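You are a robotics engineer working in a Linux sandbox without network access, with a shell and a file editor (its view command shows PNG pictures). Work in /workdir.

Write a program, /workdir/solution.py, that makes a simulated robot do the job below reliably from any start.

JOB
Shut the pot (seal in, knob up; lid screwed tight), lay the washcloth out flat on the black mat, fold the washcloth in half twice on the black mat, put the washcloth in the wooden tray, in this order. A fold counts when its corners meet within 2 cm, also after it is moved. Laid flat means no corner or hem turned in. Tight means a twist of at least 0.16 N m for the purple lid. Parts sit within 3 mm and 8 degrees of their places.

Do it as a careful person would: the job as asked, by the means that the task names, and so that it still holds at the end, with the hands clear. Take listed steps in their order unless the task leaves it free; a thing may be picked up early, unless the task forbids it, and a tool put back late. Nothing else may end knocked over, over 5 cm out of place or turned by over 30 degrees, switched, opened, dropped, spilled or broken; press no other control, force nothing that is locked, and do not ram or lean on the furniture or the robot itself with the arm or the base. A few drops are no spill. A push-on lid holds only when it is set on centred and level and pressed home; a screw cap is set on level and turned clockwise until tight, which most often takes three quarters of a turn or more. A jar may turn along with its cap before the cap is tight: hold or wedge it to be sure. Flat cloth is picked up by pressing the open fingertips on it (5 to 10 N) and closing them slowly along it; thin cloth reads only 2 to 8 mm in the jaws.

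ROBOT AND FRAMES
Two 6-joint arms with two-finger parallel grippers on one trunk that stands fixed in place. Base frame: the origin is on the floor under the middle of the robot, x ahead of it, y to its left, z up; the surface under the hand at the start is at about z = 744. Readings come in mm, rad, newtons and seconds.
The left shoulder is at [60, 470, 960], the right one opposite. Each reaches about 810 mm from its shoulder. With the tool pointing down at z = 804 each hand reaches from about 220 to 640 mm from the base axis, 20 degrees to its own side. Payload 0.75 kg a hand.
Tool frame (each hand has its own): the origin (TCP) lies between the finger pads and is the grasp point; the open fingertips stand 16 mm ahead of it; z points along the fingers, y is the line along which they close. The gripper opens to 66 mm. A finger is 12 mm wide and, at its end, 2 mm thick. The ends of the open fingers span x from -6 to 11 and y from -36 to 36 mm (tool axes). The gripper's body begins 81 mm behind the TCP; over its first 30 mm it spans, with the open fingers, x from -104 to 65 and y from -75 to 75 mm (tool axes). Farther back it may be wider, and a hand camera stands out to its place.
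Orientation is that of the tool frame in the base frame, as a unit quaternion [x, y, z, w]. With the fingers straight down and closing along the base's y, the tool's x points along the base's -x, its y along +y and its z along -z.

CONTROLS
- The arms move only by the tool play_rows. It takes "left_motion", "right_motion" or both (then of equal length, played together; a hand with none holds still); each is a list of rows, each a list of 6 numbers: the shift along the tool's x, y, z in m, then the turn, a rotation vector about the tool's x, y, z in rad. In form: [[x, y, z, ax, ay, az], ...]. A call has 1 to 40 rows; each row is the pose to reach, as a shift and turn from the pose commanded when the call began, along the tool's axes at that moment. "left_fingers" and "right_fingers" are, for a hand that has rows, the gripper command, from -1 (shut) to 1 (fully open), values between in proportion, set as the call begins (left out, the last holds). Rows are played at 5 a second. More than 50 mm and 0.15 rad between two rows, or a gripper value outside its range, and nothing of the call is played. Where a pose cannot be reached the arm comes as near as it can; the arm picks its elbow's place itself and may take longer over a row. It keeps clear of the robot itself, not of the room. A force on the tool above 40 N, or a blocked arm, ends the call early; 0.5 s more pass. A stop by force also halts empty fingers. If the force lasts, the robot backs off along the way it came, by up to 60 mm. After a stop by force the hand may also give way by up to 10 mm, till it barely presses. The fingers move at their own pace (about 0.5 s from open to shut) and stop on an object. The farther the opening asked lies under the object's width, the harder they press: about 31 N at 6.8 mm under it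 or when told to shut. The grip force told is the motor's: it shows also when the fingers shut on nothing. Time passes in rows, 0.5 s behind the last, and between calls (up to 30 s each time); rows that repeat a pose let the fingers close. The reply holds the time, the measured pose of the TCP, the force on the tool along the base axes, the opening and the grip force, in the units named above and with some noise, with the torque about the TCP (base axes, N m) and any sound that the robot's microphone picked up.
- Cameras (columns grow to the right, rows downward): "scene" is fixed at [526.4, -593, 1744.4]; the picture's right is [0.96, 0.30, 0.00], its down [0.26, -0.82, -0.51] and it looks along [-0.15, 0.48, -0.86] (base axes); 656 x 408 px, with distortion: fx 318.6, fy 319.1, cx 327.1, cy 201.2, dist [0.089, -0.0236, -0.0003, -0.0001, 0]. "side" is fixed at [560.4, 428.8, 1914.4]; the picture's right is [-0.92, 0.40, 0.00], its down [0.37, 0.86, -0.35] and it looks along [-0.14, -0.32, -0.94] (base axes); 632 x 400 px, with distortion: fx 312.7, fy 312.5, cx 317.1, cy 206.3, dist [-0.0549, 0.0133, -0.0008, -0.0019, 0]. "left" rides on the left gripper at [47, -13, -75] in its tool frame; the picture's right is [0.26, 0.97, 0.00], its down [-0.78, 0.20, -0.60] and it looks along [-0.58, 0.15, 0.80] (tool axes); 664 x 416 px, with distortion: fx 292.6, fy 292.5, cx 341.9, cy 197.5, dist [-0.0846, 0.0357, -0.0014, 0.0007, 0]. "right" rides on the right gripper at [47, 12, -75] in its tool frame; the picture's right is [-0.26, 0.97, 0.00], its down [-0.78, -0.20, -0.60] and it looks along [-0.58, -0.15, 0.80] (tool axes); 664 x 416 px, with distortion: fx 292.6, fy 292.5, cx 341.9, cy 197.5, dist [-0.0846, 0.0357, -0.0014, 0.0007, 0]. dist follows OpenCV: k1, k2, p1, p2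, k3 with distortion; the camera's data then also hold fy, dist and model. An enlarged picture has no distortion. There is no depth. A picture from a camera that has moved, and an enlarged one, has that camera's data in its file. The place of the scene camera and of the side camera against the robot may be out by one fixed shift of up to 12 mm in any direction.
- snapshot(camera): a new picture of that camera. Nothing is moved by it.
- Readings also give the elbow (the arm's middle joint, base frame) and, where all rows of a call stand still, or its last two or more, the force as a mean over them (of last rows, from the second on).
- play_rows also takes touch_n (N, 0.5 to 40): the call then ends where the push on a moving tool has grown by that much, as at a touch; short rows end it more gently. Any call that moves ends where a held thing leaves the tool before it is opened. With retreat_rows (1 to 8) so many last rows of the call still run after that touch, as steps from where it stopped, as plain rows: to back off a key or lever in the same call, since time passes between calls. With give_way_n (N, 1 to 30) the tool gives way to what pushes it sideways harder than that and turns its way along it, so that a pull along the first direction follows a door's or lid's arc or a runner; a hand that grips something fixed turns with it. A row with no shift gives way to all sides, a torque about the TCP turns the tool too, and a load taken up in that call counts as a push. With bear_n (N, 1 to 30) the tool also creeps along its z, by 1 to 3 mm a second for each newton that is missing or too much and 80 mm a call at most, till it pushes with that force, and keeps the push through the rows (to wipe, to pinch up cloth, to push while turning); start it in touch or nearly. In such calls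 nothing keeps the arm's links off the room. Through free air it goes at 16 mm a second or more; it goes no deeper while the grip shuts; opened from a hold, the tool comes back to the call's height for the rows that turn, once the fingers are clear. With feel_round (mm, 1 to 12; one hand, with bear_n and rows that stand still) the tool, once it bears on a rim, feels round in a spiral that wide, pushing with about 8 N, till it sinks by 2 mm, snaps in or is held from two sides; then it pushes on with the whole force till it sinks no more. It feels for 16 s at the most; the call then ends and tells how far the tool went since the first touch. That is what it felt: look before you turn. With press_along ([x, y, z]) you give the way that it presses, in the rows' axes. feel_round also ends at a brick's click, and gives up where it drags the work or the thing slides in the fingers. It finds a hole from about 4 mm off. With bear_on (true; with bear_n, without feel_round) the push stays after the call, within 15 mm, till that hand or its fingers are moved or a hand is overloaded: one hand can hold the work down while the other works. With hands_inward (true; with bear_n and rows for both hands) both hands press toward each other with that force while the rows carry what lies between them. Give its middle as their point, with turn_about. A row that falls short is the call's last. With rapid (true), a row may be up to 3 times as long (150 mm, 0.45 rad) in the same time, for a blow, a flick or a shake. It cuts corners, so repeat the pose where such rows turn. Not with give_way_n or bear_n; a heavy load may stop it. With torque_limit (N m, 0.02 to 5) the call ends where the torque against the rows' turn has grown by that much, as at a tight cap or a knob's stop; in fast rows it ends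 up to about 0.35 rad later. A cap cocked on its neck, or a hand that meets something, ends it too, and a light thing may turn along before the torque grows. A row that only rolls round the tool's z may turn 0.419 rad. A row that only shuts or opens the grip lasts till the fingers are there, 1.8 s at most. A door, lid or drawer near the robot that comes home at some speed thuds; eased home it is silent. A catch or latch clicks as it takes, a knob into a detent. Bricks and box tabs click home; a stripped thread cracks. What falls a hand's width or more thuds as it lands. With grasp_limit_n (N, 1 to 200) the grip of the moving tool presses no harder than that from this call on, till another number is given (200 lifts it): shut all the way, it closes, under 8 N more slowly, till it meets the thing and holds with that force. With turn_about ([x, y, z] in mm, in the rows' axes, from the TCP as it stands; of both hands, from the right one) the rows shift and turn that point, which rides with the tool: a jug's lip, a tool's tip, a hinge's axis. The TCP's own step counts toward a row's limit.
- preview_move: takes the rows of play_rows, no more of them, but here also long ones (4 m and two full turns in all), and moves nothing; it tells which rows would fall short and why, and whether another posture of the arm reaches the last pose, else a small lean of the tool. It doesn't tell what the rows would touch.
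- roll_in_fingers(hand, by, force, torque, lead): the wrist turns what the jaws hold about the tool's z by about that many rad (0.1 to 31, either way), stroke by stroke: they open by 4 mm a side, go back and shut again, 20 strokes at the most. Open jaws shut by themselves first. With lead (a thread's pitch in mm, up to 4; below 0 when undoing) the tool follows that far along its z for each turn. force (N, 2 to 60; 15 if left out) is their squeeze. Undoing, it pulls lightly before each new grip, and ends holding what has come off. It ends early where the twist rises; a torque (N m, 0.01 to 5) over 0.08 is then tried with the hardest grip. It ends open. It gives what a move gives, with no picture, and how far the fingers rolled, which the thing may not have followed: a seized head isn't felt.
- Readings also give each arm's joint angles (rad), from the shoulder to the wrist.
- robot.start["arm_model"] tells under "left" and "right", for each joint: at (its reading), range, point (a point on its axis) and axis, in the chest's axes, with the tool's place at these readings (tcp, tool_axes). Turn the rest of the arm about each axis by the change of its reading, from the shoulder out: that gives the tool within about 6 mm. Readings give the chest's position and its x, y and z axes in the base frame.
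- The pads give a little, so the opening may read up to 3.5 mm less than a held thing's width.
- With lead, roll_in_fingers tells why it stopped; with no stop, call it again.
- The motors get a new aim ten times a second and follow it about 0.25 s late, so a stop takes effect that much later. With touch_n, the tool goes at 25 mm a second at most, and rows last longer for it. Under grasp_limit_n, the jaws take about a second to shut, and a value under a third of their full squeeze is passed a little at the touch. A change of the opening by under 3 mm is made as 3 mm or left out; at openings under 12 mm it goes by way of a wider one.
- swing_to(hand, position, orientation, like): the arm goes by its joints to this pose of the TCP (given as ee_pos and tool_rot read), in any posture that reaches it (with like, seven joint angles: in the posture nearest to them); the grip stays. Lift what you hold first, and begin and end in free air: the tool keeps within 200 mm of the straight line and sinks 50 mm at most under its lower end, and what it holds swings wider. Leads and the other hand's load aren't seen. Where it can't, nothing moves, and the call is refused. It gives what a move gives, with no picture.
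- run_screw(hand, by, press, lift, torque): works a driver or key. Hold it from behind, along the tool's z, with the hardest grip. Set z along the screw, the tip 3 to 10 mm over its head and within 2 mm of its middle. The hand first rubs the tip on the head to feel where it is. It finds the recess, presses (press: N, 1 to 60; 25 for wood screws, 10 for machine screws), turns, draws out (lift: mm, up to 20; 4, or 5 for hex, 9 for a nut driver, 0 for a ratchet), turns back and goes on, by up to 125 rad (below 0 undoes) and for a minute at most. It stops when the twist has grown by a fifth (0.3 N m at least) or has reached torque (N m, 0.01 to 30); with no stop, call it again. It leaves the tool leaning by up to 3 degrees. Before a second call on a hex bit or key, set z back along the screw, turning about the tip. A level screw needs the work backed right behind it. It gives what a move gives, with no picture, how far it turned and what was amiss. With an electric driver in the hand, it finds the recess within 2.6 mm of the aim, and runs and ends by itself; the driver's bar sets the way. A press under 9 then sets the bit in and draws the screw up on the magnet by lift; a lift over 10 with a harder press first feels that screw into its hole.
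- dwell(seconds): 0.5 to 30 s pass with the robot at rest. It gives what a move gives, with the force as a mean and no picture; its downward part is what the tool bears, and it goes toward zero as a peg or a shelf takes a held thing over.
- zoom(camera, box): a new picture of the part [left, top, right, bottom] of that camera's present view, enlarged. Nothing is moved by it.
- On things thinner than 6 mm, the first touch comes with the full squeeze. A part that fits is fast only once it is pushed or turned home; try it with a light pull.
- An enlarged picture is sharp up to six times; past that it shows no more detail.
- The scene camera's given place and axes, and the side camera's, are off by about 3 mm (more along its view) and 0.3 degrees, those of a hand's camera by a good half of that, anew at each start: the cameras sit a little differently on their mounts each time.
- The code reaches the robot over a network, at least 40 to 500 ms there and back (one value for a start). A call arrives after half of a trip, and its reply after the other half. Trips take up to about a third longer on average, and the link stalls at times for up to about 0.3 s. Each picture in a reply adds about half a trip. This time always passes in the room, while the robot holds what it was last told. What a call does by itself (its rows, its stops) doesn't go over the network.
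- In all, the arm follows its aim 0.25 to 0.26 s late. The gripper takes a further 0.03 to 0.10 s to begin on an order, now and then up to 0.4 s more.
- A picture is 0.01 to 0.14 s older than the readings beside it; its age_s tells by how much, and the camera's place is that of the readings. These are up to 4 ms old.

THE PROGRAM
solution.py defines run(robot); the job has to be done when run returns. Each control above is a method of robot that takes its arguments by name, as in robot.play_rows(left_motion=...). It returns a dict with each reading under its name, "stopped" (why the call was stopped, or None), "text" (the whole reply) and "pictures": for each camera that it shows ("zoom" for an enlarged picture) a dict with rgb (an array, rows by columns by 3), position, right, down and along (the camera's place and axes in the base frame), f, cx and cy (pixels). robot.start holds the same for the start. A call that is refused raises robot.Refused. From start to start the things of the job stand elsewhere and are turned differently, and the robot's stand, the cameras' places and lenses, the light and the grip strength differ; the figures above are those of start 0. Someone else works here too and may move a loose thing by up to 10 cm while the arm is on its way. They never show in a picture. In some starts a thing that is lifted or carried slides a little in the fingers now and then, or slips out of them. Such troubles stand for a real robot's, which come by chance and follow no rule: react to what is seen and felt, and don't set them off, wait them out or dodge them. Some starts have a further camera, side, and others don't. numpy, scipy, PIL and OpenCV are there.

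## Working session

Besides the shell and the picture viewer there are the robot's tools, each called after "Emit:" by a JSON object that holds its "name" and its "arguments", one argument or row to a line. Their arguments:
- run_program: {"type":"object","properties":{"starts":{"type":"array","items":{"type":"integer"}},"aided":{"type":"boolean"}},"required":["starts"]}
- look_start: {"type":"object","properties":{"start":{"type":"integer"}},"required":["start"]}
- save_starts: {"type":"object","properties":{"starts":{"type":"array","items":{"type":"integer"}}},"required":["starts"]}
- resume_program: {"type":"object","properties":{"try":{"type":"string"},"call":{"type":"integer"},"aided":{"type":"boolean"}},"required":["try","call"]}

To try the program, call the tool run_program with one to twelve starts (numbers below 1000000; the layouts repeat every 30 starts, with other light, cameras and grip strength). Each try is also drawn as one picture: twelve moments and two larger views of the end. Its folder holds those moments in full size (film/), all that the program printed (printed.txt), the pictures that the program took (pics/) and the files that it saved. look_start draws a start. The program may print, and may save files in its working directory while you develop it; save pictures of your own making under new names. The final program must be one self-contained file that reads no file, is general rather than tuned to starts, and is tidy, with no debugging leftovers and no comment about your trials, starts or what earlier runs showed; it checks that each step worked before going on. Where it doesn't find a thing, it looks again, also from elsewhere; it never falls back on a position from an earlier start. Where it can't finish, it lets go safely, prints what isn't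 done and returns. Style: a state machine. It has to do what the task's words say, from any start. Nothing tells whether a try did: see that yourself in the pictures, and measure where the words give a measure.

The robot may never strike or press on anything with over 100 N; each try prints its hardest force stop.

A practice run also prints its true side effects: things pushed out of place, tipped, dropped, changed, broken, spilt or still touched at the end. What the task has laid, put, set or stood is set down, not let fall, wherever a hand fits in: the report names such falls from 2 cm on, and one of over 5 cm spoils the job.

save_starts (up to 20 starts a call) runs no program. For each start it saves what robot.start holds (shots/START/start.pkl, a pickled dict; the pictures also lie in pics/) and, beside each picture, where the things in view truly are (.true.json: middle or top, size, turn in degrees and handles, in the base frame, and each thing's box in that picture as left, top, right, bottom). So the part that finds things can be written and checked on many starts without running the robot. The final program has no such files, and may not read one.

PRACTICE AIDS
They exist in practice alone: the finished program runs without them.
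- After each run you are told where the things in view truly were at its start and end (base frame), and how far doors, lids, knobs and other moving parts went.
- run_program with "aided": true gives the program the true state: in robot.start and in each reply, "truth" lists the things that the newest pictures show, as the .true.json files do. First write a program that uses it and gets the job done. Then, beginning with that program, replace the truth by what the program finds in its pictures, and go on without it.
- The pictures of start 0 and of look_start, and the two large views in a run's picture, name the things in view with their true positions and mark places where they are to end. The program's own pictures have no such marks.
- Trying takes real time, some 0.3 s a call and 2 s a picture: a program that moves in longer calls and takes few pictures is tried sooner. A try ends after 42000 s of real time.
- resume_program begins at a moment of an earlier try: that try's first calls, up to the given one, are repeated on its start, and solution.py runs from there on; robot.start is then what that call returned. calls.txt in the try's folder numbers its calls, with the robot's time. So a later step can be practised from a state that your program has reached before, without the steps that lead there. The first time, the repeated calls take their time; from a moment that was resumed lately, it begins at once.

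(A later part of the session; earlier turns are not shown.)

```bash
cd /workdir && cat src/70_hand.py
```

```text
def stance(nip, z, yaw, lean=(0.0, 0.0)):
    """Where a hand's nip is, over the mat; which way its camera looks; which way and how far its fingers lean."""
    return np.r_[nip[:2], z, yaw, lean]


def stance_pose(at, nip):
    axes = tool_axes(at[3], length(at[4:]), bearing(at[4:]))
    return Pose(at[:3] + MAT_Z * UP - axes @ nip, axes)


class Pinch:
    """A planned pinch. A scoop has one fingertip on the cloth and the other beside its edge, which it slips under."""

    def __init__(self, landing, opening, inward, draw=(0.0, 0.0), press=6.0):
        """The hand presses on its fingertips and draws them along; while they shut, it moves inwards by follow."""
        self.stance, self.opening, self.inward, self.press, self.follow = landing, opening, inward, press, 0.0
        self.draw = at_height(draw, 0.0)
        self.nip = lowest_nip(landing[4:] @ heading(landing[3]))

    @property
    def pose(self):
        return stance_pose(self.stance, self.nip)


class Hand:
    """An arm that pinches and carries cloth, led by stances."""

    # The inner fingertip lands this far inside the hem: any deeper, and the hem is pinched double and stays creased.
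    SCOOP_DEPTH, SCOOP_MARGIN, SCOOP_DRAW = 19.0, 6.5, 7.0
    TIP_DEPTH, FULL_DEPTH = 16.0, 24.5
    # Between fingertips any closer together, the cloth is too stiff to buckle.
    RIDGE_OPENING = 44.0

    def __init__(self, arm):
        self.arm = arm
        self.stance = None
        self.pinch = None
        self.nip = lowest_nip(0.0)

    @property
    def place(self):
        pose = self.arm.pose
        return pose.p + pose.R @ self.nip

    @property
    def holds(self):
        return self.pinch is not None and self.arm.opening > 0.15

    def pose(self, at):
        """The stance's pose, turned back, leaning out or back and at last drawn in as reach demands."""
        azimuth = self.arm.azimuth(at)
        at, outward = np.r_[at[:3], np.clip(at[3], azimuth - 2.65, azimuth + 2.65), at[4:]], heading(azimuth)
        for drawn in np.arange(0, 200, 8):
            for lean in sorted(np.arange(-0.6, 1.55 - at[4:] @ outward, 0.03), key=abs):
                pose = stance_pose(at + np.r_[-drawn * outward, 0, 0, lean * outward], self.nip)
                if self.arm.reaches(pose, self.arm.STRETCH - 5):
                    return pose
        raise Trouble(f"the {self.arm.name} hand cannot carry the cloth there")

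    def level_stance(self, place, z, yaws, freedom, pitch=0.0, roll=np.zeros(2)):
        """The stance with both fingertips level at place but for roll, near this pitch and one of these yaws.

        None if it is out of reach."""
        choices = []
        for yaw in yaws:
            yaw = self.arm.azimuth(place) + wrap(yaw - self.arm.azimuth(place))
            for change in np.arange(-freedom, freedom + 0.01, 0.1):
                for tilt in sorted(np.arange(-0.6, 0.9, 0.05), key=lambda tilt: abs(tilt - pitch - 0.01)):
                    side = across(heading(yaw + change))
                    choice = stance(place, z, yaw + change, tilt * heading(yaw + change) + (roll @ side) * side)
                    if self.arm.reaches(stance_pose(choice, lowest_nip(tilt)).shifted(-8 * UP), self.arm.STRETCH + 15):
                        cost = tilt ** 2 + 2 * change ** 2 + 0.02 * abs(yaw - self.arm.azimuth(place))
                        choices.append((cost, len(choices), choice))
                        break
        return min(choices)[2] if choices else None

    def plan_scoop(self, spot, floor, ways=(-1, 1), depth=SCOOP_DEPTH, layers=1, pitch=0.0, margin=SCOOP_MARGIN):
        """Shuts across this spot of the cloth's outline, with the outer fingertip rolled down to the floor.

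        On a fold the inner fingertip is kept where it landed, or it would drag the top layer along."""
        opening, inward, thickness = depth + margin, spot.inward, layers * CLOTH_THICKNESS
        middle = spot.place + (depth - opening / 2) * inward
        yaws = [bearing(inward) + way * np.pi / 2 for way in ways]
        landing = self.level_stance(middle, floor + 0.5 + thickness / 2, yaws, 0.4, pitch, thickness / opening * inward)
        if landing is None:
            return None
        inner = across(heading(landing[3]))
        inner *= np.sign(inner @ inward)
        return Pinch(landing, opening, inward, (self.SCOOP_DRAW if layers <= 1 else opening / 2) * inner)

    def plan_ridge(self, spot):
        """Shuts along the rim, just inside this spot, so that the cloth rises in a ridge."""
        landing = self.level_stance(spot.place + 12 * spot.inward, CLOTH_THICKNESS, [bearing(spot.inward)], 0.1)
        return None if landing is None else Pinch(landing, self.RIDGE_OPENING, spot.inward)

    def plan_stroke(self, place, z, draw, press):
        """Presses the nearly shut fingertips on the cloth and draws them along, broadside on."""
        landing = self.level_stance(place, z, [bearing(draw) + way * np.pi / 2 for way in (-1, 1)], 0.4)
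        return None if landing is None else Pinch(landing, 0.0, -unit(draw), draw, press)


class Hem:
    """A hem that both hands hold by its scooped corners.

    Its axis is the bearing from the right hand to the left. A hand's flip tells how far the cloth has swung
    over under it: SAME_FACE as it was scooped, HANGING, or TURNED_OVER."""

    SAME_FACE, HANGING, TURNED_OVER = -1.0, 0.0, 1.0

    def __init__(self, corners, ways):
        """ways: for each hand, which way this hem ran from its corner when that was scooped."""
        self.width = CLOTH_SIDE
        self.sides, self.yaws, self.twists = {}, {}, {}
        for hand, way in ways.items():
            corner, pinch = corners[hand], hand.pinch
            side = self.sides[hand] = np.sign(across(way) @ corner.inward)
            self.width -= max((pinch.stance[:2] - corner.place) @ way, 8.0)
            self.yaws[hand] = pinch.stance[3] - bearing(pinch.inward) + side * np.pi / 2
            self.twists[hand] = side * np.clip(np.arcsin(np.clip(way @ pinch.inward, -1, 1)), 0.0, 1.1)

    def stances(self, middle, z, axis, flips=HANGING):
        found = {}
        for hand, twist in self.twists.items():
            hanging = wrap(self.yaws[hand] + axis + (hand.arm.side + 1) * np.pi / 2)
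            flip = flips[hand] if isinstance(flips, dict) else flips
            found[hand] = stance(middle + hand.arm.side * self.width / 2 * heading(axis), z, hanging + flip * twist)
        return found

    def trailing(self):
        """The flips with which the cloth lies to the right of the axis."""
        return {hand: self.SAME_FACE if side == hand.arm.side else self.TURNED_OVER
                for hand, side in self.sides.items()}


class Hands:
    """What both hands do with cloth."""

    GRIP, LOOSE = 30.0, 26.0

    def __init__(self, rig):
        self.rig = rig
        self.left, self.right = self.both = Hand(rig.left), Hand(rig.right)

    def hover(self, pinches):
        """Brings each open hand over the place of its pinch, a little back so that its camera sees that."""
        if None in pinches.values():
            raise Trouble("the cloth is out of reach")
        paths = {}
        for hand, pinch in pinches.items():
            back = at_height(-20 * heading(pinch.stance[3]), 10.0) - 62 * pinch.pose.R[:, 2]
            above = within_reach(hand.arm, pinch.pose.shifted(back))
            paths[hand.arm] = [halfway(hand.arm, hand.arm.pose, above), above]
        if self.rig.move(paths, openings={arm: FULL_OPENING for arm in paths}, rest=2):
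            raise Trouble("the hand did not get to the cloth")

    def land(self, pinches):
        """Presses the open fingertips down for each hand's pinch, all at once."""
        if None in pinches.values():
            raise Trouble("the cloth is out of reach")
        approach, landing = {}, {}
        for hand, pinch in pinches.items():
            arm, goal = hand.arm, pinch.pose
            pressed = arm.pushing(goal, -pinch.press * UP)
            above = goal.shifted(10 * UP - 22 * goal.R[:, 2])
            approach[arm] = [halfway(arm, arm.pose, above), above] + [arm.pushing(goal, pull * UP) for pull in (12, 5)]
            landing[arm] = [arm.pushing(goal, 2 * UP), goal, pressed, pressed.shifted(pinch.draw)]
        if (self.rig.move(approach, openings={hand.arm: pinch.opening for hand, pinch in pinches.items()}, rest=1)
                or self.rig.move(landing, speed=30, rest=1, touching=True)):
            raise Trouble("the hand did not get to the cloth")

    def stroke(self, strokes):
        """Lands the fingertips, draws them along and lifts them; strokes that are out of reach are left out."""
        if None in strokes.values():
            return
        self.hover(strokes)
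        self.land(strokes)
        for hand, s in strokes.items(): log("  stroked", hand.arm.name, s.stance[:3], "by", hand.place - MAT_Z * UP - s.stance[:3], hand.arm.force)  # DEV
        self.lift(strokes)

    def lift(self, hands):
        self.rig.move({hand.arm: within_reach(hand.arm, hand.arm.pose.shifted(40 * UP)) for hand in hands}, speed=80)

    def pinch(self, pinches):
        """Lands the fingertips and shuts them."""
        self.land(pinches)
        for hand, pinch in pinches.items():
            hand.pinch, hand.nip = pinch, pinch.nip
            log("  landed", hand.arm.name, pinch.stance[:3], "off", hand.place - pinch.stance[:3] - MAT_Z * UP, "yaw", np.degrees(pinch.stance[3]), "lean", np.degrees(pinch.stance[4:]), "roll", np.degrees(hand.arm.pose.R[:2, 2] @ pinch.inward), hand.arm.force)  # DEV
        if any(pinch.follow for pinch in pinches.values()):
            goals = {hand.arm: hand.arm.aim.shifted(at_height(pinch.follow * pinch.inward, 0.0))
                     for hand, pinch in pinches.items()}
            self.rig.move(goals, speed=30, rest=3, touching=True,
                          openings=dict.fromkeys(goals, 0), grasp_limit_n=self.GRIP)
        else:
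            self.rig.shut([hand.arm for hand in pinches], self.GRIP)
        for hand, pinch in pinches.items():
            hand.stance = np.r_[hand.place - MAT_Z * UP, pinch.stance[3:]]
            log("  shut", hand.arm.name, hand.arm.opening, "moved", hand.stance[:3] - pinch.stance[:3], "roll", np.degrees(hand.arm.pose.R[:2, 2] @ pinch.inward), hand.arm.force)  # DEV
        peek(self.rig, [hand.arm for hand in pinches])  # DEV

    def carry(self, stops, speed=150.0, rest=1):
        """Leads the hands, in step, through the stops; each stop gives their stances."""
        hands = list(stops[0])
        goals = {hand.arm: [] for hand in hands}
        for stop in stops:
            changes = np.array([stop[hand] - hand.stance for hand in hands])
            steps = int(max(np.abs(changes[:, :3]).max() / 60, np.abs(changes[:, 3:]).max() / 0.4)) + 1
            for hand in hands:
                goals[hand.arm] += [hand.pose(s) for s in np.linspace(hand.stance, stop[hand], steps + 1)[1:]]
                hand.stance = stop[hand]
        stopped = self.rig.move(goals, speed=speed, rest=rest, openings=dict.fromkeys(goals, 0), grasp_limit_n=200)
        for hand in hands: log("  carried", hand.arm.name, hand.arm.opening, hand.place - MAT_Z * UP, "off", hand.place - hand.stance[:3] - MAT_Z * UP, "yaw", np.degrees(hand.stance[3]), "tilt", np.degrees(tilt_of(hand.arm.pose.R)))  # DEV
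        if stopped or not all(hand.holds for hand in hands):
            raise Trouble("the cloth slipped or the hand was stopped")

    def raised(self, hands, z):
        return {hand: np.r_[hand.stance[:2], z, hand.stance[3:]] for hand in hands}

    def release(self, hands, opening=32.0):
        """Opens the fingers and lifts them off the cloth; then opens them wide, so that no fold stays wedged."""
        arms = [hand.arm for hand in hands]
        self.rig.still(arms, 2, {arm: opening for arm in arms})
        for hand in hands:
            hand.pinch = None
        for rise, width in ((16, opening), (45, FULL_OPENING)):
            self.rig.move({arm: within_reach(arm, arm.pose.shifted(rise * UP)) for arm in arms},
                          speed=80, openings=dict.fromkeys(arms, width))

    def lay_corners(self, hands, outward, z):
        """Lets the scooped corners go and brushes each over at this height, across the fingers and outwards."""
        self.rig.still([hand.arm for hand in hands], 2, {hand.arm: self.LOOSE for hand in hands})
        paths = {}
        for hand in hands:
            hand.pinch = None
            way = across(heading(hand.stance[3]))
            way *= np.sign(way @ outward)
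            low = z + abs(hand.arm.pose.R[2, 1]) * self.LOOSE / 2
            paths[hand.arm] = [hand.pose(np.r_[hand.stance[:2] + distance * way, height, hand.stance[3:]])
                               for distance, height in ((4, low), (20, low), (24, low + 60))]
        self.rig.move(paths, speed=70)

    def slip_under(self, hand, holder, end, width):
        """Takes both layers at the open corner of a folded end, whose other corner the holder has scooped.

        A fingertip only rides over a lower layer that lies flat. So the holder raises the hem, and the leaning hand
        puts one finger under it and follows it to the corner. While the fingers shut, that one backs off and draws
        the lower layer out again. end has its origin at the holder's corner."""
        arm, roll, wide, entry, last = hand.arm, 0.55, 52.0, 55.0, width - 25

        def under(along, depth=19.0, z=2.0, opening=wide):
            """The lower fingertip is this deep under the hem."""
            return stance(end.place([along, -depth - opening / 2 * np.cos(roll)]),
                          z + (opening / 2 + 2) * np.sin(roll), end.yaw, -roll * end.axes[1])

        hand.nip = lowest_nip(0.0)
        self.carry([{holder: stance(holder.stance, 62, holder.stance[3], [0.3, 0.75] @ end.axes)}], 80)
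        holder.stance = self.raised([holder], 20)[holder]
        way_in = [hand.pose(at) for at in (under(last, -60, 55), under(entry + 10, -35, 12), under(entry, -8))]
        to_corner = {arm: hand.pose(under(last)), holder.arm: holder.pose(holder.stance)}
        if (self.rig.move({arm: way_in}, speed=120, rest=1, openings={arm: wide})
                or self.rig.move({arm: hand.pose(under(entry))}, speed=40, rest=1)
                or self.rig.move(to_corner, speed=50, rest=1)):
            raise Trouble("the finger did not get under the cloth")
        for depth, opening in ((14, wide * 2 / 3), (9, wide / 3)):
            hand.stance = under(last, depth, opening=opening)
            self.rig.move({arm: hand.pose(hand.stance)}, openings={arm: opening}, rest=1)
        self.rig.shut([arm], self.GRIP)
        hand.pinch = Pinch(hand.stance, wide, -end.axes[1])
        log("  shut", arm.name, arm.opening, "off", hand.place - MAT_Z * UP - hand.stance[:3])  # DEV
        peek(self.rig, [arm])  # DEV

    def slip_out(self, hand, outward):
        """Opens the leaning hand a little and draws its lower finger out from under the hem."""
        self.rig.still([hand.arm], 2, {hand.arm: 14})
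        hand.pinch = None
        self.rig.move({hand.arm: [hand.pose(hand.stance + np.r_[distance * outward, rise, 0, 0, 0])
                                  for distance, rise in ((25, 4), (35, 60))]}, speed=70)

    def set_down(self, mat):
        """Brings whatever is still held over the mat, lowers it there and lets go."""
        empty = [hand for hand in self.both if hand.pinch is not None and not hand.holds]
        if empty:
            self.release(empty)
            park(self.rig, [hand.arm for hand in empty])
        hands = [hand for hand in self.both if hand.holds]
        if any(hand.place[2] > MAT_Z + 45 for hand in hands):
            middle = np.mean([hand.place[:2] for hand in hands], axis=0)
            shift = mat.place(np.clip(mat.local(middle), [-90, -110], [0, 110])) - middle
            paths = {}
            for hand in hands:
                arm, place = hand.arm, hand.place - MAT_Z * UP
                yaw = arm.azimuth(place) + arm.roll(arm.pose)
                paths[arm] = [hand.pose(stance(place[:2] + shift, z, yaw)) for z in (max(place[2], 45), 25)]
            self.rig.move(paths, speed=120)
        if hands:
            self.release(hands)
```

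```bash
cd /workdir && cat src/60_clothview.py
```

```text
CLOTH_SIDE = 296.0
CLOTH_THICKNESS = 1.5
CLOTH_Z = MAT_Z + CLOTH_THICKNESS
FIRST_STRIPE = 30.0
# The score from which on a bend of the outline is a corner of the hem.
TRUE_CORNER = 0.45
# The bluntness from which on a corner's tip stands up, and from which on it is turned in.
RAISED_TIP, TURNED_TIP = 20.0, 25.0


def yellowness(colour):
    return -0.5 * colour[..., 0] + 2 * colour[..., 1]


def cloth_masks(colour, step):
    """Where a plan shows cloth, and where it shows the cloth's white stripes."""
    blue, green, light = np.nan_to_num(colour).transpose(2, 0, 1)
    yellow = np.uint8((yellowness(colour) > 0.62) & (green > 0.11) & (light > -1.25))
    yellow = cv2.morphologyEx(yellow, cv2.MORPH_OPEN, disc(2 / step))
    total, weight = (cv2.GaussianBlur(np.float32(image), (0, 0), 6 / step) for image in (light * yellow, yellow))
    shaded = (np.abs(blue + 0.53) < 0.1) & (green > -0.02) & (light > total / (weight + 1e-6) - 0.3)
    white = ((light > -0.05) & (blue < -0.2) & ~is_wood(colour)) | shaded
    white &= cv2.dilate(yellow, disc(12 / step)) > 0
    cloth = cv2.morphologyEx(yellow | white, cv2.MORPH_CLOSE, disc(7 / step))
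    return cv2.morphologyEx(cloth, cv2.MORPH_OPEN, disc(2 / step)) > 0, (cloth > 0) & (yellow == 0)


def fit_line(points):
    """A point on the line, its direction from the first point to the last, and the largest miss."""
    middle = points.mean(axis=0)
    direction = np.linalg.svd(points - middle)[2][0]
    direction = direction * np.sign(direction @ (points[-1] - points[0]) + 1e-9)
    return middle, direction, np.abs((points - middle) @ across(direction)).max()


def crossing(a, along_a, b, along_b):
    return a + along_a * ((b - a) @ across(along_b)) / (along_a @ across(along_b) + 1e-9)


class Spot:
    """A place on a straight stretch of the cloth's rim, and the way into the cloth from there."""

    def __init__(self, place, inward):
        self.place, self.inward = place, inward

    @staticmethod
    def between(first, second):
        """The middle of the side that runs anticlockwise from one corner to the other."""
        return Spot((first.place + second.place) / 2, across(unit(second.place - first.place)))

    def seen_in(self, view):
        """This spot, shifted in or out to where the rim lies in another view; None if that is not there."""
        offsets = view.outline[view.clear] - self.place
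        depths = (offsets @ self.inward)[np.abs(offsets @ across(self.inward)) < 45]
        depths = depths[np.abs(depths) < 22]
        return Spot(self.place + np.median(depths) * self.inward, self.inward) if len(depths) > 8 else None


class Edge(Spot):
    """A place on the cloth's outline."""

    def __init__(self, view, index):
        super().__init__(view.along(index, 0), across(unit(view.along(index, 16) - view.along(index, -16))))

    def seen_in(self, view):
        """The same edge in another view; None if it is not there."""
        distances = np.linalg.norm(view.outline - self.place, axis=1)
        edges = (Edge(view, index) for index in np.argsort(distances) if view.clear[index] and distances[index] < 22)
        return next((edge for edge in edges if edge.inward @ self.inward > 0.7), None)


class Corner:
    """A sharp bend of the cloth's outline.

    Its score tells how much it is like a flat corner of the hem, striped which leg the stripes run along,
    and gap how much of its tip is missing."""

    def __init__(self, view, index, span=np.arange(6, 35, 2)):
        lines = [fit_line(view.along(index, way * span)) for way in (1, -1)]
        self.view, self.index = view, index
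        self.legs = np.array([line[1] for line in lines])
        self.angle = np.arccos(np.clip(self.legs[0] @ self.legs[1], -1, 1))
        self.inward = unit(self.legs.sum(axis=0))
        self.place = crossing(*lines[0][:2], *lines[1][:2])
        self.gap = float(np.linalg.norm(view.outline - self.place, axis=1).min())
        if self.gap > 25:
            self.place, self.gap = view.outline[index], 25.0
        self.hems = [view.straight_run(index, way) for way in (1, -1)]
        square = abs(self.angle - np.pi / 2) < 0.35 and max(line[2] for line in lines) < 4
        patterns = [self.pattern(view, *legs) for legs in (self.legs, self.legs[::-1])]
        self.score = max(patterns) if square else 0.0
        self.striped = int(np.argmax(patterns))

    def seen_in(self, view):
        """The nearest corner like this one in another view, a true one if there is any; None if the cloth is gone."""
        for corners in (view.true_corners, view.corners):
            near = [c for c in corners if length(c.place - self.place) < 32 and c.inward @ self.inward > 0.6]
            if near:
                return min(near, key=lambda corner: length(corner.place - self.place))
        return self if np.linalg.norm(view.outline - self.place, axis=1).min() < 12 else None

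    @property
    def tip(self):
        """The spot to scoop it by, across its very end."""
        return Spot(self.place + (self.gap - 6) * (6 < self.gap < 25) * self.inward, self.inward)

    def leg_along(self, way):
        return int(np.argmax(self.legs @ way))

    def beside(self, leg, distance=22.0):
        """The spot on one of its hems, this far from the tip."""
        normal = across(self.legs[leg])
        return Spot(self.place + distance * self.legs[leg], normal * np.sign(normal @ self.inward))

    def pattern(self, view, along, other):
        """The share of a stripe along one hem that is white, less the share of white beside it."""
        def white(offsets):
            places = self.place + np.arange(6, 43, 4)[:, None, None] * along + np.array(offsets)[:, None] * other
            return view.at(view.stripes, places).mean()

        return max(white(stripe + np.array([-2, 0, 2])) - 2 * white(stripe + np.array([-21, -17, -13, 13, 17]))
                   for stripe in FIRST_STRIPE + np.array([-3, 0, 3]))


class SheetCorner(Corner):
    """The corner that lies farthest in a direction, from the hems' course beside it."""

    def __init__(self, view, direction):
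        super().__init__(view, int(np.argmax(view.outline @ direction)), np.arange(16, 71, 2))

    def seen_in(self, view):
        """This corner, shifted to where its hems lie in another view; None if the cloth is gone."""
        offsets, normals, misses = view.outline[view.clear] - self.place, across(self.legs), []
        for leg, normal in zip(self.legs, normals):
            beside = (offsets @ normal)[(np.abs(offsets @ leg - 32) < 16) & (np.abs(offsets @ normal) < 14)]
            if len(beside) < 5:
                return self if np.linalg.norm(view.outline - self.place, axis=1).min() < 15 else None
            misses.append(np.median(beside))
        shifted = copy(self)
        shifted.place = self.place + np.linalg.lstsq(normals, misses, rcond=0.3)[0]
        return shifted


class ClothView:
    """The cloth as pictures show it from above: what all of them have as cloth at height z."""

    def __init__(self, plan, pictures, z=CLOTH_Z):
        self.plan = plan
        quiet, _DEV['nodump'] = _DEV.get('nodump'), True  # DEV
        self.parts = [ClothView(plan, [picture], z) for picture in pictures] if len(pictures) > 1 else []
        _DEV['nodump'] = quiet  # DEV
        seen = np.array([plan.draw(picture, z, picture.hidden) < 0.5 for picture in pictures])
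        masks, stripes = np.swapaxes([cloth_masks(plan.draw(picture, z), plan.step) for picture in pictures], 0, 1)
        self.stripes = ((stripes & seen).sum(axis=0) / np.maximum(seen.sum(axis=0), 1)).astype(np.float32)
        self.unseen = cv2.dilate((~seen.any(axis=0)).astype(np.float32), disc(4 / plan.step))
        mask = (masks & seen).any(axis=0) & (masks | ~seen).all(axis=0)
        contours = cv2.findContours(mask.astype(np.uint8), cv2.RETR_EXTERNAL, cv2.CHAIN_APPROX_NONE)[0]
        contour = max(contours, key=cv2.contourArea, default=None)
        self.area = 0.0 if contour is None else cv2.contourArea(contour) * plan.step ** 2
        self.found = self.area > 1200
        self.corners = []
        if self.found:
            self.mask = cv2.drawContours(np.zeros(plan.shape, np.uint8), [contour], -1, 1, -1) > 0
            self.middle = plan.xy[self.mask].mean(axis=0)
            self.trace(plan.place(contour[:, 0]))
            self.corners = [Corner(self, index) for index in self.bends()]
        if not quiet: dump_view(self, pictures, seen, z)  # DEV

    def trace(self, points):
        """The outline, a point every 2 mm, anticlockwise."""
        if (across(points - self.middle) * (np.roll(points, -1, axis=0) - points)).sum() < 0:
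            points = points[::-1]
        points = np.mean([np.roll(points, k, axis=0) for k in range(-1, 2)], axis=0)
        run = np.r_[0, np.cumsum(np.linalg.norm(np.diff(points, axis=0, append=points[:1]), axis=1))]
        marks = np.arange(0, run[-1], 2.0)
        self.outline = np.column_stack([np.interp(marks, run[:-1], c, period=run[-1]) for c in points.T])
        self.clear = self.at(self.unseen, self.outline[None])[0] < 0.5

    def at(self, image, places):
        cells = self.plan.cell(places).astype(np.float32)
        return cv2.remap(image, cells[..., 0], cells[..., 1], cv2.INTER_LINEAR, borderMode=cv2.BORDER_REPLICATE)

    def along(self, index, distance):
        return self.outline[(index + np.round(np.asarray(distance) / 2).astype(int)) % len(self.outline)]

    def bends(self):
        """Where the outline is in clear view and turns outwards most sharply."""
        ahead = unit(np.roll(self.outline, -10, axis=0) - self.outline)
        behind = unit(self.outline - np.roll(self.outline, 10, axis=0))
        bend = np.arctan2((across(behind) * ahead).sum(axis=1), (behind * ahead).sum(axis=1))
        near = range(-10, 11)
        sharpest = bend >= np.max([np.roll(bend, k) for k in near], axis=0)
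        return np.flatnonzero(sharpest & (bend > 0.8) & np.all([np.roll(self.clear, k) for k in near], axis=0))

    def straight_run(self, index, way):
        """How far the outline runs on from a corner without a kink."""
        for distance in range(24, int(CLOTH_SIDE), 6):
            first, last = (self.along(index, way * np.array([start, start + 16])) for start in (8, distance))
            if (unit(first[1] - first[0]) @ unit(last[1] - last[0]) < 0.9
                    or not self.clear[(index + way * (distance + 16) // 2) % len(self.clear)]):
                break
        return distance + 6

    def bluntness(self, place, inward):
        """How broad the corner at place is 5 mm behind its very end, in the picture that shows it sharpest."""
        widths = []
        for part in (part for part in self.parts if part.found):
            distances = np.linalg.norm(part.outline - place, axis=1)
            if distances.min() < 20 and part.clear[distances < 20].all():
                near = part.outline[distances < 40]
                widths.append(np.ptp((near @ across(inward))[near @ inward < (near @ inward).min() + 5]))
        return min(widths, default=0.0)

    def top_tip(self, corner):
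        """The tip of a folded cloth's top layer, from where its first stripe ends. corner's axes point outwards."""
        run, found = np.arange(-90.0, 35.0), []
        for (along, out), nearest in zip((corner.axes, corner.axes[::-1]), (-6, 24)):
            for slope in np.arange(-0.42, 0.43, 0.03):
                way, side = unit(along + slope * out), unit(out - slope * along)
                lines = corner.centre + np.arange(nearest - 68, nearest)[:, None, None] * side + run[:, None] * way
                white = self.at(self.stripes, lines)
                shares = np.convolve(white[:, run < -25].mean(axis=1), np.bartlett(13), "same")
                best = np.argmax(shares)
                end = lines[best, np.argmax(np.cumsum(white[best] - 0.6))]
                found.append((shares[best], end + (FIRST_STRIPE - 4) * side))
        return max(found, key=lambda tip: tip[0])[1]

    @property
    def true_corners(self):
        """The corners of the hem that show in this view or in one of its pictures, the clearest first."""
        found = []
        for corner in sorted(chain(self.corners, *(part.corners for part in self.parts)), key=lambda c: -c.score):
            if corner.score > TRUE_CORNER and all(length(corner.place - other.place) > 20 for other in found):
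                found.append(corner)
        return found

    def likely_corners(self, direction):
        """All that may be a corner: true corners, other bends, and the outline's far end in this direction."""
        return self.true_corners + self.corners + [SheetCorner(self, direction)]


class Sheet:
    """The outline taken as a four-sided sheet: its corners anticlockwise from the far left, its sides and its fill."""

    def __init__(self, view):
        angle = wrap(np.radians(cv2.minAreaRect(view.outline.astype(np.float32))[2]), np.pi / 2)
        self.corners = [SheetCorner(view, heading(angle + (2 * k + 1) * np.pi / 4)) for k in range(4)]
        self.far_left, self.near_left, self.near_right, self.far_right = self.corners
        self.places = np.array([corner.place for corner in self.corners])
        self.middle, self.turn = self.places.mean(axis=0), angle
        self.sides = np.linalg.norm(self.places - np.roll(self.places, -1, axis=0), axis=1)
        self.fill = view.area / max(cv2.contourArea(self.places.astype(np.float32)), 1.0)
        self.gaps = np.array([corner.gap for corner in self.corners])
        self.shown, self.share = view.clear.mean(), view.area / CLOTH_SIDE ** 2
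        self.bluntness = {corner: view.bluntness(corner.place, unit(self.middle - corner.place))
                          for corner in self.corners}
        log("sheet", self.middle, "sides", self.sides, "fill %.3f" % self.fill, "gaps", self.gaps, "share %.3f" % self.share, "blunt", np.array(list(self.bluntness.values())).round(), "turn", np.degrees(angle))  # DEV

    def measures(self, depth, width, under, over, gap):
        """Whether it is a full rectangle of this depth and width, give or take."""
        misses = self.sides - [depth, width, depth, width]
        return bool(((-under < misses) & (misses < over) & (self.gaps < gap)).all()
                    and 0.93 < self.fill < 1.05 and self.shown > 0.85)


def hanging_length(picture, tip):
    """How far the cloth hangs down from tip; 0 if it does not."""
    step = 2.0
    sideways = at_height(across(unit((tip - picture.pose.p)[:2])), 0.0)
    drops, offsets = np.arange(0, tip[2] - MAT_Z, step), np.arange(-200, 201, step)
    pixels = picture.project(tip - drops[:, None, None] * UP + offsets[:, None] * sideways)
    cloth = cloth_masks(picture.sample(pixels), step)[0]
    labels = cv2.connectedComponents(cloth.astype(np.uint8))[1]
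    below = labels[(drops > 20) & (drops < 120)][:, np.abs(offsets) < 50]
    dump('hang', picture.sample(pixels, picture.rgb.astype(np.float32)) * (0.6 + 0.4 * cloth[..., None]))  # DEV
    if (below > 0).mean() < 0.15:
        return 0.0
    return float(drops[(labels == np.bincount(below[below > 0]).argmax()).any(axis=1)].max())
```

```bash
cd /workdir && sed -n 1,290p src/75_cloth.py
```

```text
class ClothWork:
    """Spreads, folds and stows the cloth."""

    LEFTWARDS = np.pi / 2
    NEARER, RIGHTWARDS = np.array([-1.0, 0.0]), np.array([0.0, -1.0])
    # The hands aim this far beyond the lower half's corner, since the corner that they hold falls short of them.
    OVERLAP = np.array([10.5, 0.0])
    # How far apart the corners of a fold may lie.
    FOLD_TOLERANCE = 20.0
    # The folded cloth is taken this far from the middle of its second fold, where the first one ties its layers.
    TOWARDS_SPINE = 35.0

    def __init__(self, rig, mat, pot):
        self.rig, self.mat, self.pot = rig, mat, pot
        self.hands = Hands(rig)
        self.left, self.right = self.hands.both
        self.lead, self.helper = self.hands.both
        self.view = self.sheet = self.hem = self.tail = self.tail_place = self.tray = None
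        self.hanging, self.misses, self.leeway = 0.0, 0, 0.0
        self.tried = []

    def see(self, cameras, centre, half, z=CLOTH_Z):
        """The cloth round centre, as these cameras show it from where they are."""
        plan = Plan(centre, half, 1.0 if np.max(half) < 160 else 1.5)
        box = at_height(plan.xy[::10, ::10].reshape(-1, 2), z)
        view = ClothView(plan, [self.rig.look_at(camera, box) for camera in cameras], z)
        log_cloth(self.rig)  # DEV
        return view

    def watch(self, hands, centre, half, z=CLOTH_Z):
        """The cloth round centre, seen from above by these hands and by the scene camera."""
        arms = [hand.arm for hand in hands]
        self.rig.move({arm: [lifted(arm, 860), halfway(arm, lifted(arm, 860), watch_pose(arm, centre)),
                             watch_pose(arm, centre)] for arm in arms},
                      speed=200, rest=2, openings={arm: FULL_OPENING for arm in arms})
        view = self.see([arm.name for arm in arms] + ["scene"], centre, half, z)
        if not view.found:
            raise Trouble("the cloth is not where it was")
        return view

    def locate(self):
        """Where the cloth lies, roughly."""
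        park(self.rig)
        scene = self.rig.look("scene")
        self.mat = find_mat(scene) or self.mat
        plan = Plan(self.mat.place([30, 0]), [280, 620], 3)
        view = ClothView(plan, [scene])
        for arm, side in ((self.rig.left, 380), (self.rig.right, -380), (self.rig.left, 0)):
            if not view.found:
                self.rig.move({arm: watch_pose(arm, self.mat.place([0, side]))}, speed=200, rest=2)
                view = ClothView(plan, [self.rig.look(arm.name)])
        if not view.found:
            raise Trouble("the cloth was not found")
        return view.middle

    def look(self, centre=None, half=260):
        centre = self.locate() if centre is None else centre
        hands = [hand for hand in self.hands.both if hand.arm.side * centre[1] > -200]
        self.view = self.watch(hands, centre, half)
        self.sheet = Sheet(self.view)

    def outside_tray(self, places):
        """How far the farthest of these places lies beyond the edge of the tray's floor."""
        return np.inf if self.tray is None else (np.abs(self.tray.local(places)) - TRAY_HALF).max()

    def floor(self, spot):
        """The height of what the cloth lies on at this spot, over the mat's."""
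        if self.outside_tray(spot.place) < 0:
            return TRAY_FLOOR_Z - MAT_Z
        on_mat = any(self.mat.holds(spot.place + depth * spot.inward, -3) for depth in (-8, Hand.SCOOP_DEPTH))
        return 0.0 if on_mat else TABLE_Z - MAT_Z

    def has_room(self, spot):
        """Whether fingers at this spot keep clear of the pot and of the tray's walls."""
        return not -24 < self.outside_tray(spot.place) < TRAY_WALL + 28 and length(spot.place - self.pot[:2]) > 75

    def look_closely(self, spots, plan, z=CLOTH_Z):
        """Brings each hand over its spot, as plan(hand, spot) tells; returns the spots as they show from there."""
        self.hands.hover({hand: plan(hand, spot) for hand, spot in spots.items()})
        seen = {}
        for hand, spot in spots.items():
            view = self.see([hand.arm.name], spot.place + 20 * spot.inward, 80, z)
            seen[hand] = spot.seen_in(view) if view.found else None
            if seen[hand] is None:
                raise Trouble("from close by the cloth does not look as it did")
            log("  close look", hand.arm.name, spot.place, seen[hand].place - spot.place, "err", corner_error(self.rig, seen[hand].place))  # DEV
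        return seen

    def take(self, spots, plan, z=CLOTH_Z, thickness=0.3):
        """Pinches each hand's spot as plan(hand, spot) tells, till the jaws hold this thickness.

        Returns the spots as they showed from close by."""
        spots, empty = dict(spots), list(spots)
        for self.misses in range(3):
            spots.update(self.look_closely({hand: spots[hand] for hand in empty}, plan, z))
            self.hands.pinch({hand: plan(hand, spots[hand]) for hand in empty})
            empty = [hand for hand in empty if hand.arm.opening <= thickness]
            if not empty:
                self.misses = 0
                return spots
            self.hands.release(empty)
        self.misses = 0
        raise Trouble("the fingers got no hold of the cloth")

    def take_tip(self, hand, corner, way):
        """Scoops a corner by as little as will hold, since a deep scoop may double its tip over."""
        def plan(hand, corner):
            depth = (Hand.TIP_DEPTH, Hand.FULL_DEPTH, Hand.FULL_DEPTH + 7)[self.misses]
            return hand.plan_scoop(corner.tip, self.floor(corner), (way,), depth)

        return self.take({hand: corner}, plan)[hand]

    def edges(self):
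        """Places to pick the cloth up by. Best is a hem beside a corner: it then hangs with one corner lowest."""
        view, choices = self.view, []
        for corner in view.true_corners:
            for way, run in zip((1, -1), corner.hems):
                if run >= 54:
                    distance = min(run - 12, 78)
                    edge = Edge(corner.view, corner.index + way * distance // 2)
                    choices.append((400 + 50 * corner.score + distance, edge))
        for index in range(0, len(view.outline), 8):
            beside = view.along(index, np.arange(-24, 25, 4))
            if view.clear[index] and all(length(corner.place - beside[6]) > 50 for corner in view.corners):
                choices.append((length(beside[6] - view.middle) - 12 * fit_line(beside)[2], Edge(view, index)))
        return [edge for _, edge in sorted(choices, key=lambda choice: -choice[0])
                if self.has_room(edge) and all(length(edge.place - place) > 25 for place in self.tried[-3:])]

    def pick_up(self):
        """Takes the cloth by an edge, with the hand that leans least for it, and lifts it clear."""
        def plan(hand, edge):
            return hand.plan_scoop(edge, self.floor(edge), depth=Hand.FULL_DEPTH + 4 * self.misses)

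        for edge in self.edges():
            pinches = {hand: plan(hand, edge) for hand in self.hands.both}
            leans = {hand: length(pinch.stance[4:]) for hand, pinch in pinches.items() if pinch is not None}
            if leans:
                break
        else:
            raise Trouble("the cloth is out of reach")
        self.tried.append(edge.place)
        self.lead, self.helper = self.hands.both[::1 if min(leans, key=leans.get) is self.left else -1]
        park(self.rig, [self.helper.arm])
        self.take({self.lead: edge}, plan)
        self.hands.carry([self.hands.raised([self.lead], 60),
                          {self.lead: stance(self.view.middle, 400, self.lead.stance[3])}], 180)

    def trail(self):
        """Lets the cloth hang and drags it over the mat, so that its lowest corner trails flat before the other hand.

        Returns whether it hung long enough to be stretched between that corner and the hand."""
        hand, eye, side = self.lead, self.helper.arm, self.lead.arm.side
        x, y = self.mat.centre
        place = np.array([x - 110, y / 2 + side * 60])
        self.hands.carry([{hand: stance(place, 450, hand.arm.azimuth(place))}], 180)
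        viewpoint = aim_pose(eye, eye.shoulder + [230, side * 40, -10], hand.place - 260 * UP)
        self.rig.move({eye: viewpoint}, speed=200, rest=2)
        self.hanging = hanging = hanging_length(self.rig.look(eye.name), hand.place)
        log("HANG", hand.arm.name, self.hanging, hang_truth(self.rig, hand.place))  # DEV
        if hanging < 120:
            raise Trouble("the cloth does not hang from the hand")
        park(self.rig, [eye])
        self.tail_place = np.array([np.clip(x - 140, 350, 420), np.clip(-side * 60, y - 110, y + 110)])
        way = heading(side * np.arcsin(min((170 + side * (y - self.tail_place[1])) / 360, 0.7)))

        def dragged(distance, z):
            return {hand: stance(self.tail_place + distance * way, z, hand.stance[3])}

        self.hands.carry([dragged(-130, hanging + 30)], 180, rest=3)
        self.hands.carry([dragged(10, hanging - 45), dragged(hanging - 50, 90), dragged(hanging - 10, 20)])
        return hanging > 285

    def stretch(self):
        """Takes the trailing corner too and drags the cloth sideways on, so that a neighbouring corner trails."""
        head, hands = self.lead.place[:2], self.hands
        view = self.watch([self.helper], 0.8 * self.tail_place + 0.2 * head, 190)
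        farthest = np.linalg.norm(view.outline - head, axis=1).max()
        ends = [corner for corner in view.likely_corners(unit(self.tail_place - head))
                if length(corner.place - head) > farthest - 20]
        if not ends:
            raise Trouble("no corner trails")
        self.tail = self.take_tip(self.helper, ends[0], self.lead.arm.side)
        span = self.left.stance[:2] - self.right.stance[:2]
        width, turned = max(length(span), self.hanging - 20), self.LEFTWARDS - bearing(span)
        yaws = {self.lead: self.lead.stance[3] + turned, self.helper: self.helper.stance[3]}
        x, y = np.clip(self.mat.centre[0] - 220, 265, 330), self.mat.centre[1] - 5

        def dragged(distance, z):
            return {hand: stance([x + distance, y + hand.arm.side * width / 2], z, yaw) for hand, yaw in yaws.items()}

        hands.carry([hands.raised(yaws, 180), dragged(0, 280)], rest=4)
        hands.carry([dragged(120, 185), dragged(300, 70), dragged(340, 20)])
        hands.release([self.lead])

    def take_neighbour(self):
        """Takes the corner that now trails; the stripes tell which hem joins it to the one that is held."""
        held, side = self.helper.place[:2], self.lead.arm.side
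        view = self.watch([self.lead], held + [-170, side * 150], 200)
        corners = [corner for corner in view.likely_corners(self.NEARER) if 190 < length(corner.place - held) < 310
                   and (corner.legs @ unit(held - corner.place)).max() > 0.75]
        if not corners:
            raise Trouble("no second corner trails")
        corner = min(corners, key=lambda c: c.place[0] - 60 * c.score + 20 * isinstance(c, SheetCorner))
        corner = self.take_tip(self.lead, corner, -side)
        leg = corner.leg_along(held - corner.place)
        tail_leg = self.tail.striped if leg == corner.striped else 1 - self.tail.striped
        self.hem = Hem({self.lead: corner, self.helper: self.tail},
                       {self.lead: corner.legs[leg], self.helper: self.tail.legs[tail_leg]})

    def take_hem(self, likeliest):
        """Takes the hem of a nearly open cloth that is likeliest to mend it, or else the opposite one.

        Returns False if none is within reach."""
        def way(hand, corner):
            return corner.leg_along(hand.arm.side * (b.place - a.place))

        def plan(hand, corner):
            spot = corner.beside(way(hand, corner))
            turn_of_hand = -np.sign(across(hand.arm.side * (b.place - a.place)) @ corner.inward)
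            lean_apart = max(CLOTH_SIDE - 8 - length(a.place - b.place), 0.0) / 160
            depth = Hand.SCOOP_DEPTH + 3 * self.misses
            return hand.plan_scoop(spot, self.floor(spot), (turn_of_hand,), depth, pitch=lean_apart)

        def cost(pair):
            (left_x, left_y), (right_x, right_y) = (corner.place for corner in pair)
            doubtful = sum(corner.score < TRUE_CORNER for corner in pair)
            return nearness * (left_x + right_x) + 0.02 * (right_y - left_y) + 3 * doubtful

        sheet = self.sheet
        square = sheet.measures(CLOTH_SIDE, CLOTH_SIDE, 25, 20, 25)
        far_hem_fine = square and max(sheet.bluntness[sheet.far_left], sheet.bluntness[sheet.far_right]) < TURNED_TIP
        nearness = 0.02 if far_hem_fine == likeliest else -0.02
        corners = sheet.corners if square else self.view.true_corners
        pairs = [(a, b) for a in corners for b in corners
                 if 235 < length(a.place - b.place) < CLOTH_SIDE + 20 and a.place[1] > b.place[1] - 80]
        for a, b in sorted(pairs, key=cost):
            if plan(self.left, a) is not None and plan(self.right, b) is not None:
                taken = self.take({self.left: a, self.right: b}, plan)
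                self.hem = Hem(taken, {hand: corner.legs[way(hand, corner)] for hand, corner in taken.items()})
                return True
        return False

    @property
    def flat_place(self):
        """Where the middle of the open cloth is to lie: on the mat, and within both hands' reach."""
        return np.maximum(self.mat.centre - 45, [470, 0])

    def lay(self):
        """Lets the cloth hang by its hem and draws it flat over the mat, towards the robot."""
        hem, (x, y) = self.hem, self.flat_place
        near = x - CLOTH_SIDE / 2 + Hand.SCOOP_DEPTH
        far = min(near + 370, 735, self.left.arm.walls[0] - 60)

        def at(x, z, flips=Hem.HANGING):
            return hem.stances(np.array([x, y]), z, self.LEFTWARDS, flips)

        self.hands.carry([self.hands.raised(self.hands.both, 120), at(x, 310), at(far, 320)], rest=5)
        show_hands(self.rig, "hem", 200)  # DEV
        self.hands.carry([at(far - 10, 280), at(far - 80, 235), at(near + 50, 55, hem.trailing()),
                          at(near, 8, hem.trailing())], 130)
        self.hands.lay_corners(self.hands.both, self.NEARER, 5)
        self.look(self.flat_place, 210)

    def smooth(self, corner, other):
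        """Strokes the hem out to this corner, while the second hand holds it down near the other one."""
        hand, holder = self.hands.both[::1 if corner.place[1] > other.place[1] else -1]
        outward = unit(corner.place - other.place)
        inward = across(outward) * np.sign(across(outward) @ corner.inward)
        stroke = hand.plan_stroke(corner.place + 8 * inward - 65 * outward, 1.5, 77 * outward, 3.0)
        hold = holder.plan_stroke(other.place + 25 * inward + 45 * outward, 1.5, -0.1 * outward, 9.0)
        self.hands.stroke({hand: stroke, holder: hold})

    def groom(self):
        """Strokes a spread cloth flat: unrolls tips that are turned in, smooths the hems and draws out their slack."""
        sheet, hands = self.sheet, self.hands
        for corners in ((sheet.far_left, sheet.far_right), (sheet.near_left, sheet.near_right)):
            unrolled = {hand: hand.plan_stroke(corner.place + 17 * corner.inward, 3.0, 22 * corner.inward, 4.0)
                        for hand, corner in zip(hands.both, corners) if sheet.bluntness[corner] > TURNED_TIP}
            if unrolled:
                hands.stroke(unrolled)
            slack = CLOTH_SIDE - length(corners[0].place - corners[1].place)
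            for corner, other in (corners, corners[::-1]):
                if sheet.bluntness[corner] > RAISED_TIP or slack > (6 if corner.place[0] < sheet.middle[0] else 16):
                    self.smooth(corner, other)
        tugs = {}
        for hand, near, far in zip(hands.both, (sheet.near_left, sheet.near_right), (sheet.far_left, sheet.far_right)):
            slack, way = CLOTH_SIDE - length(near.place - far.place), unit(near.place - far.place)
            if slack > 10:
                tugs[hand] = hand.plan_stroke(near.place + 16 * near.inward - 5 * way, 1.5, (slack + 4) * way, 3.0)
        if tugs:
```

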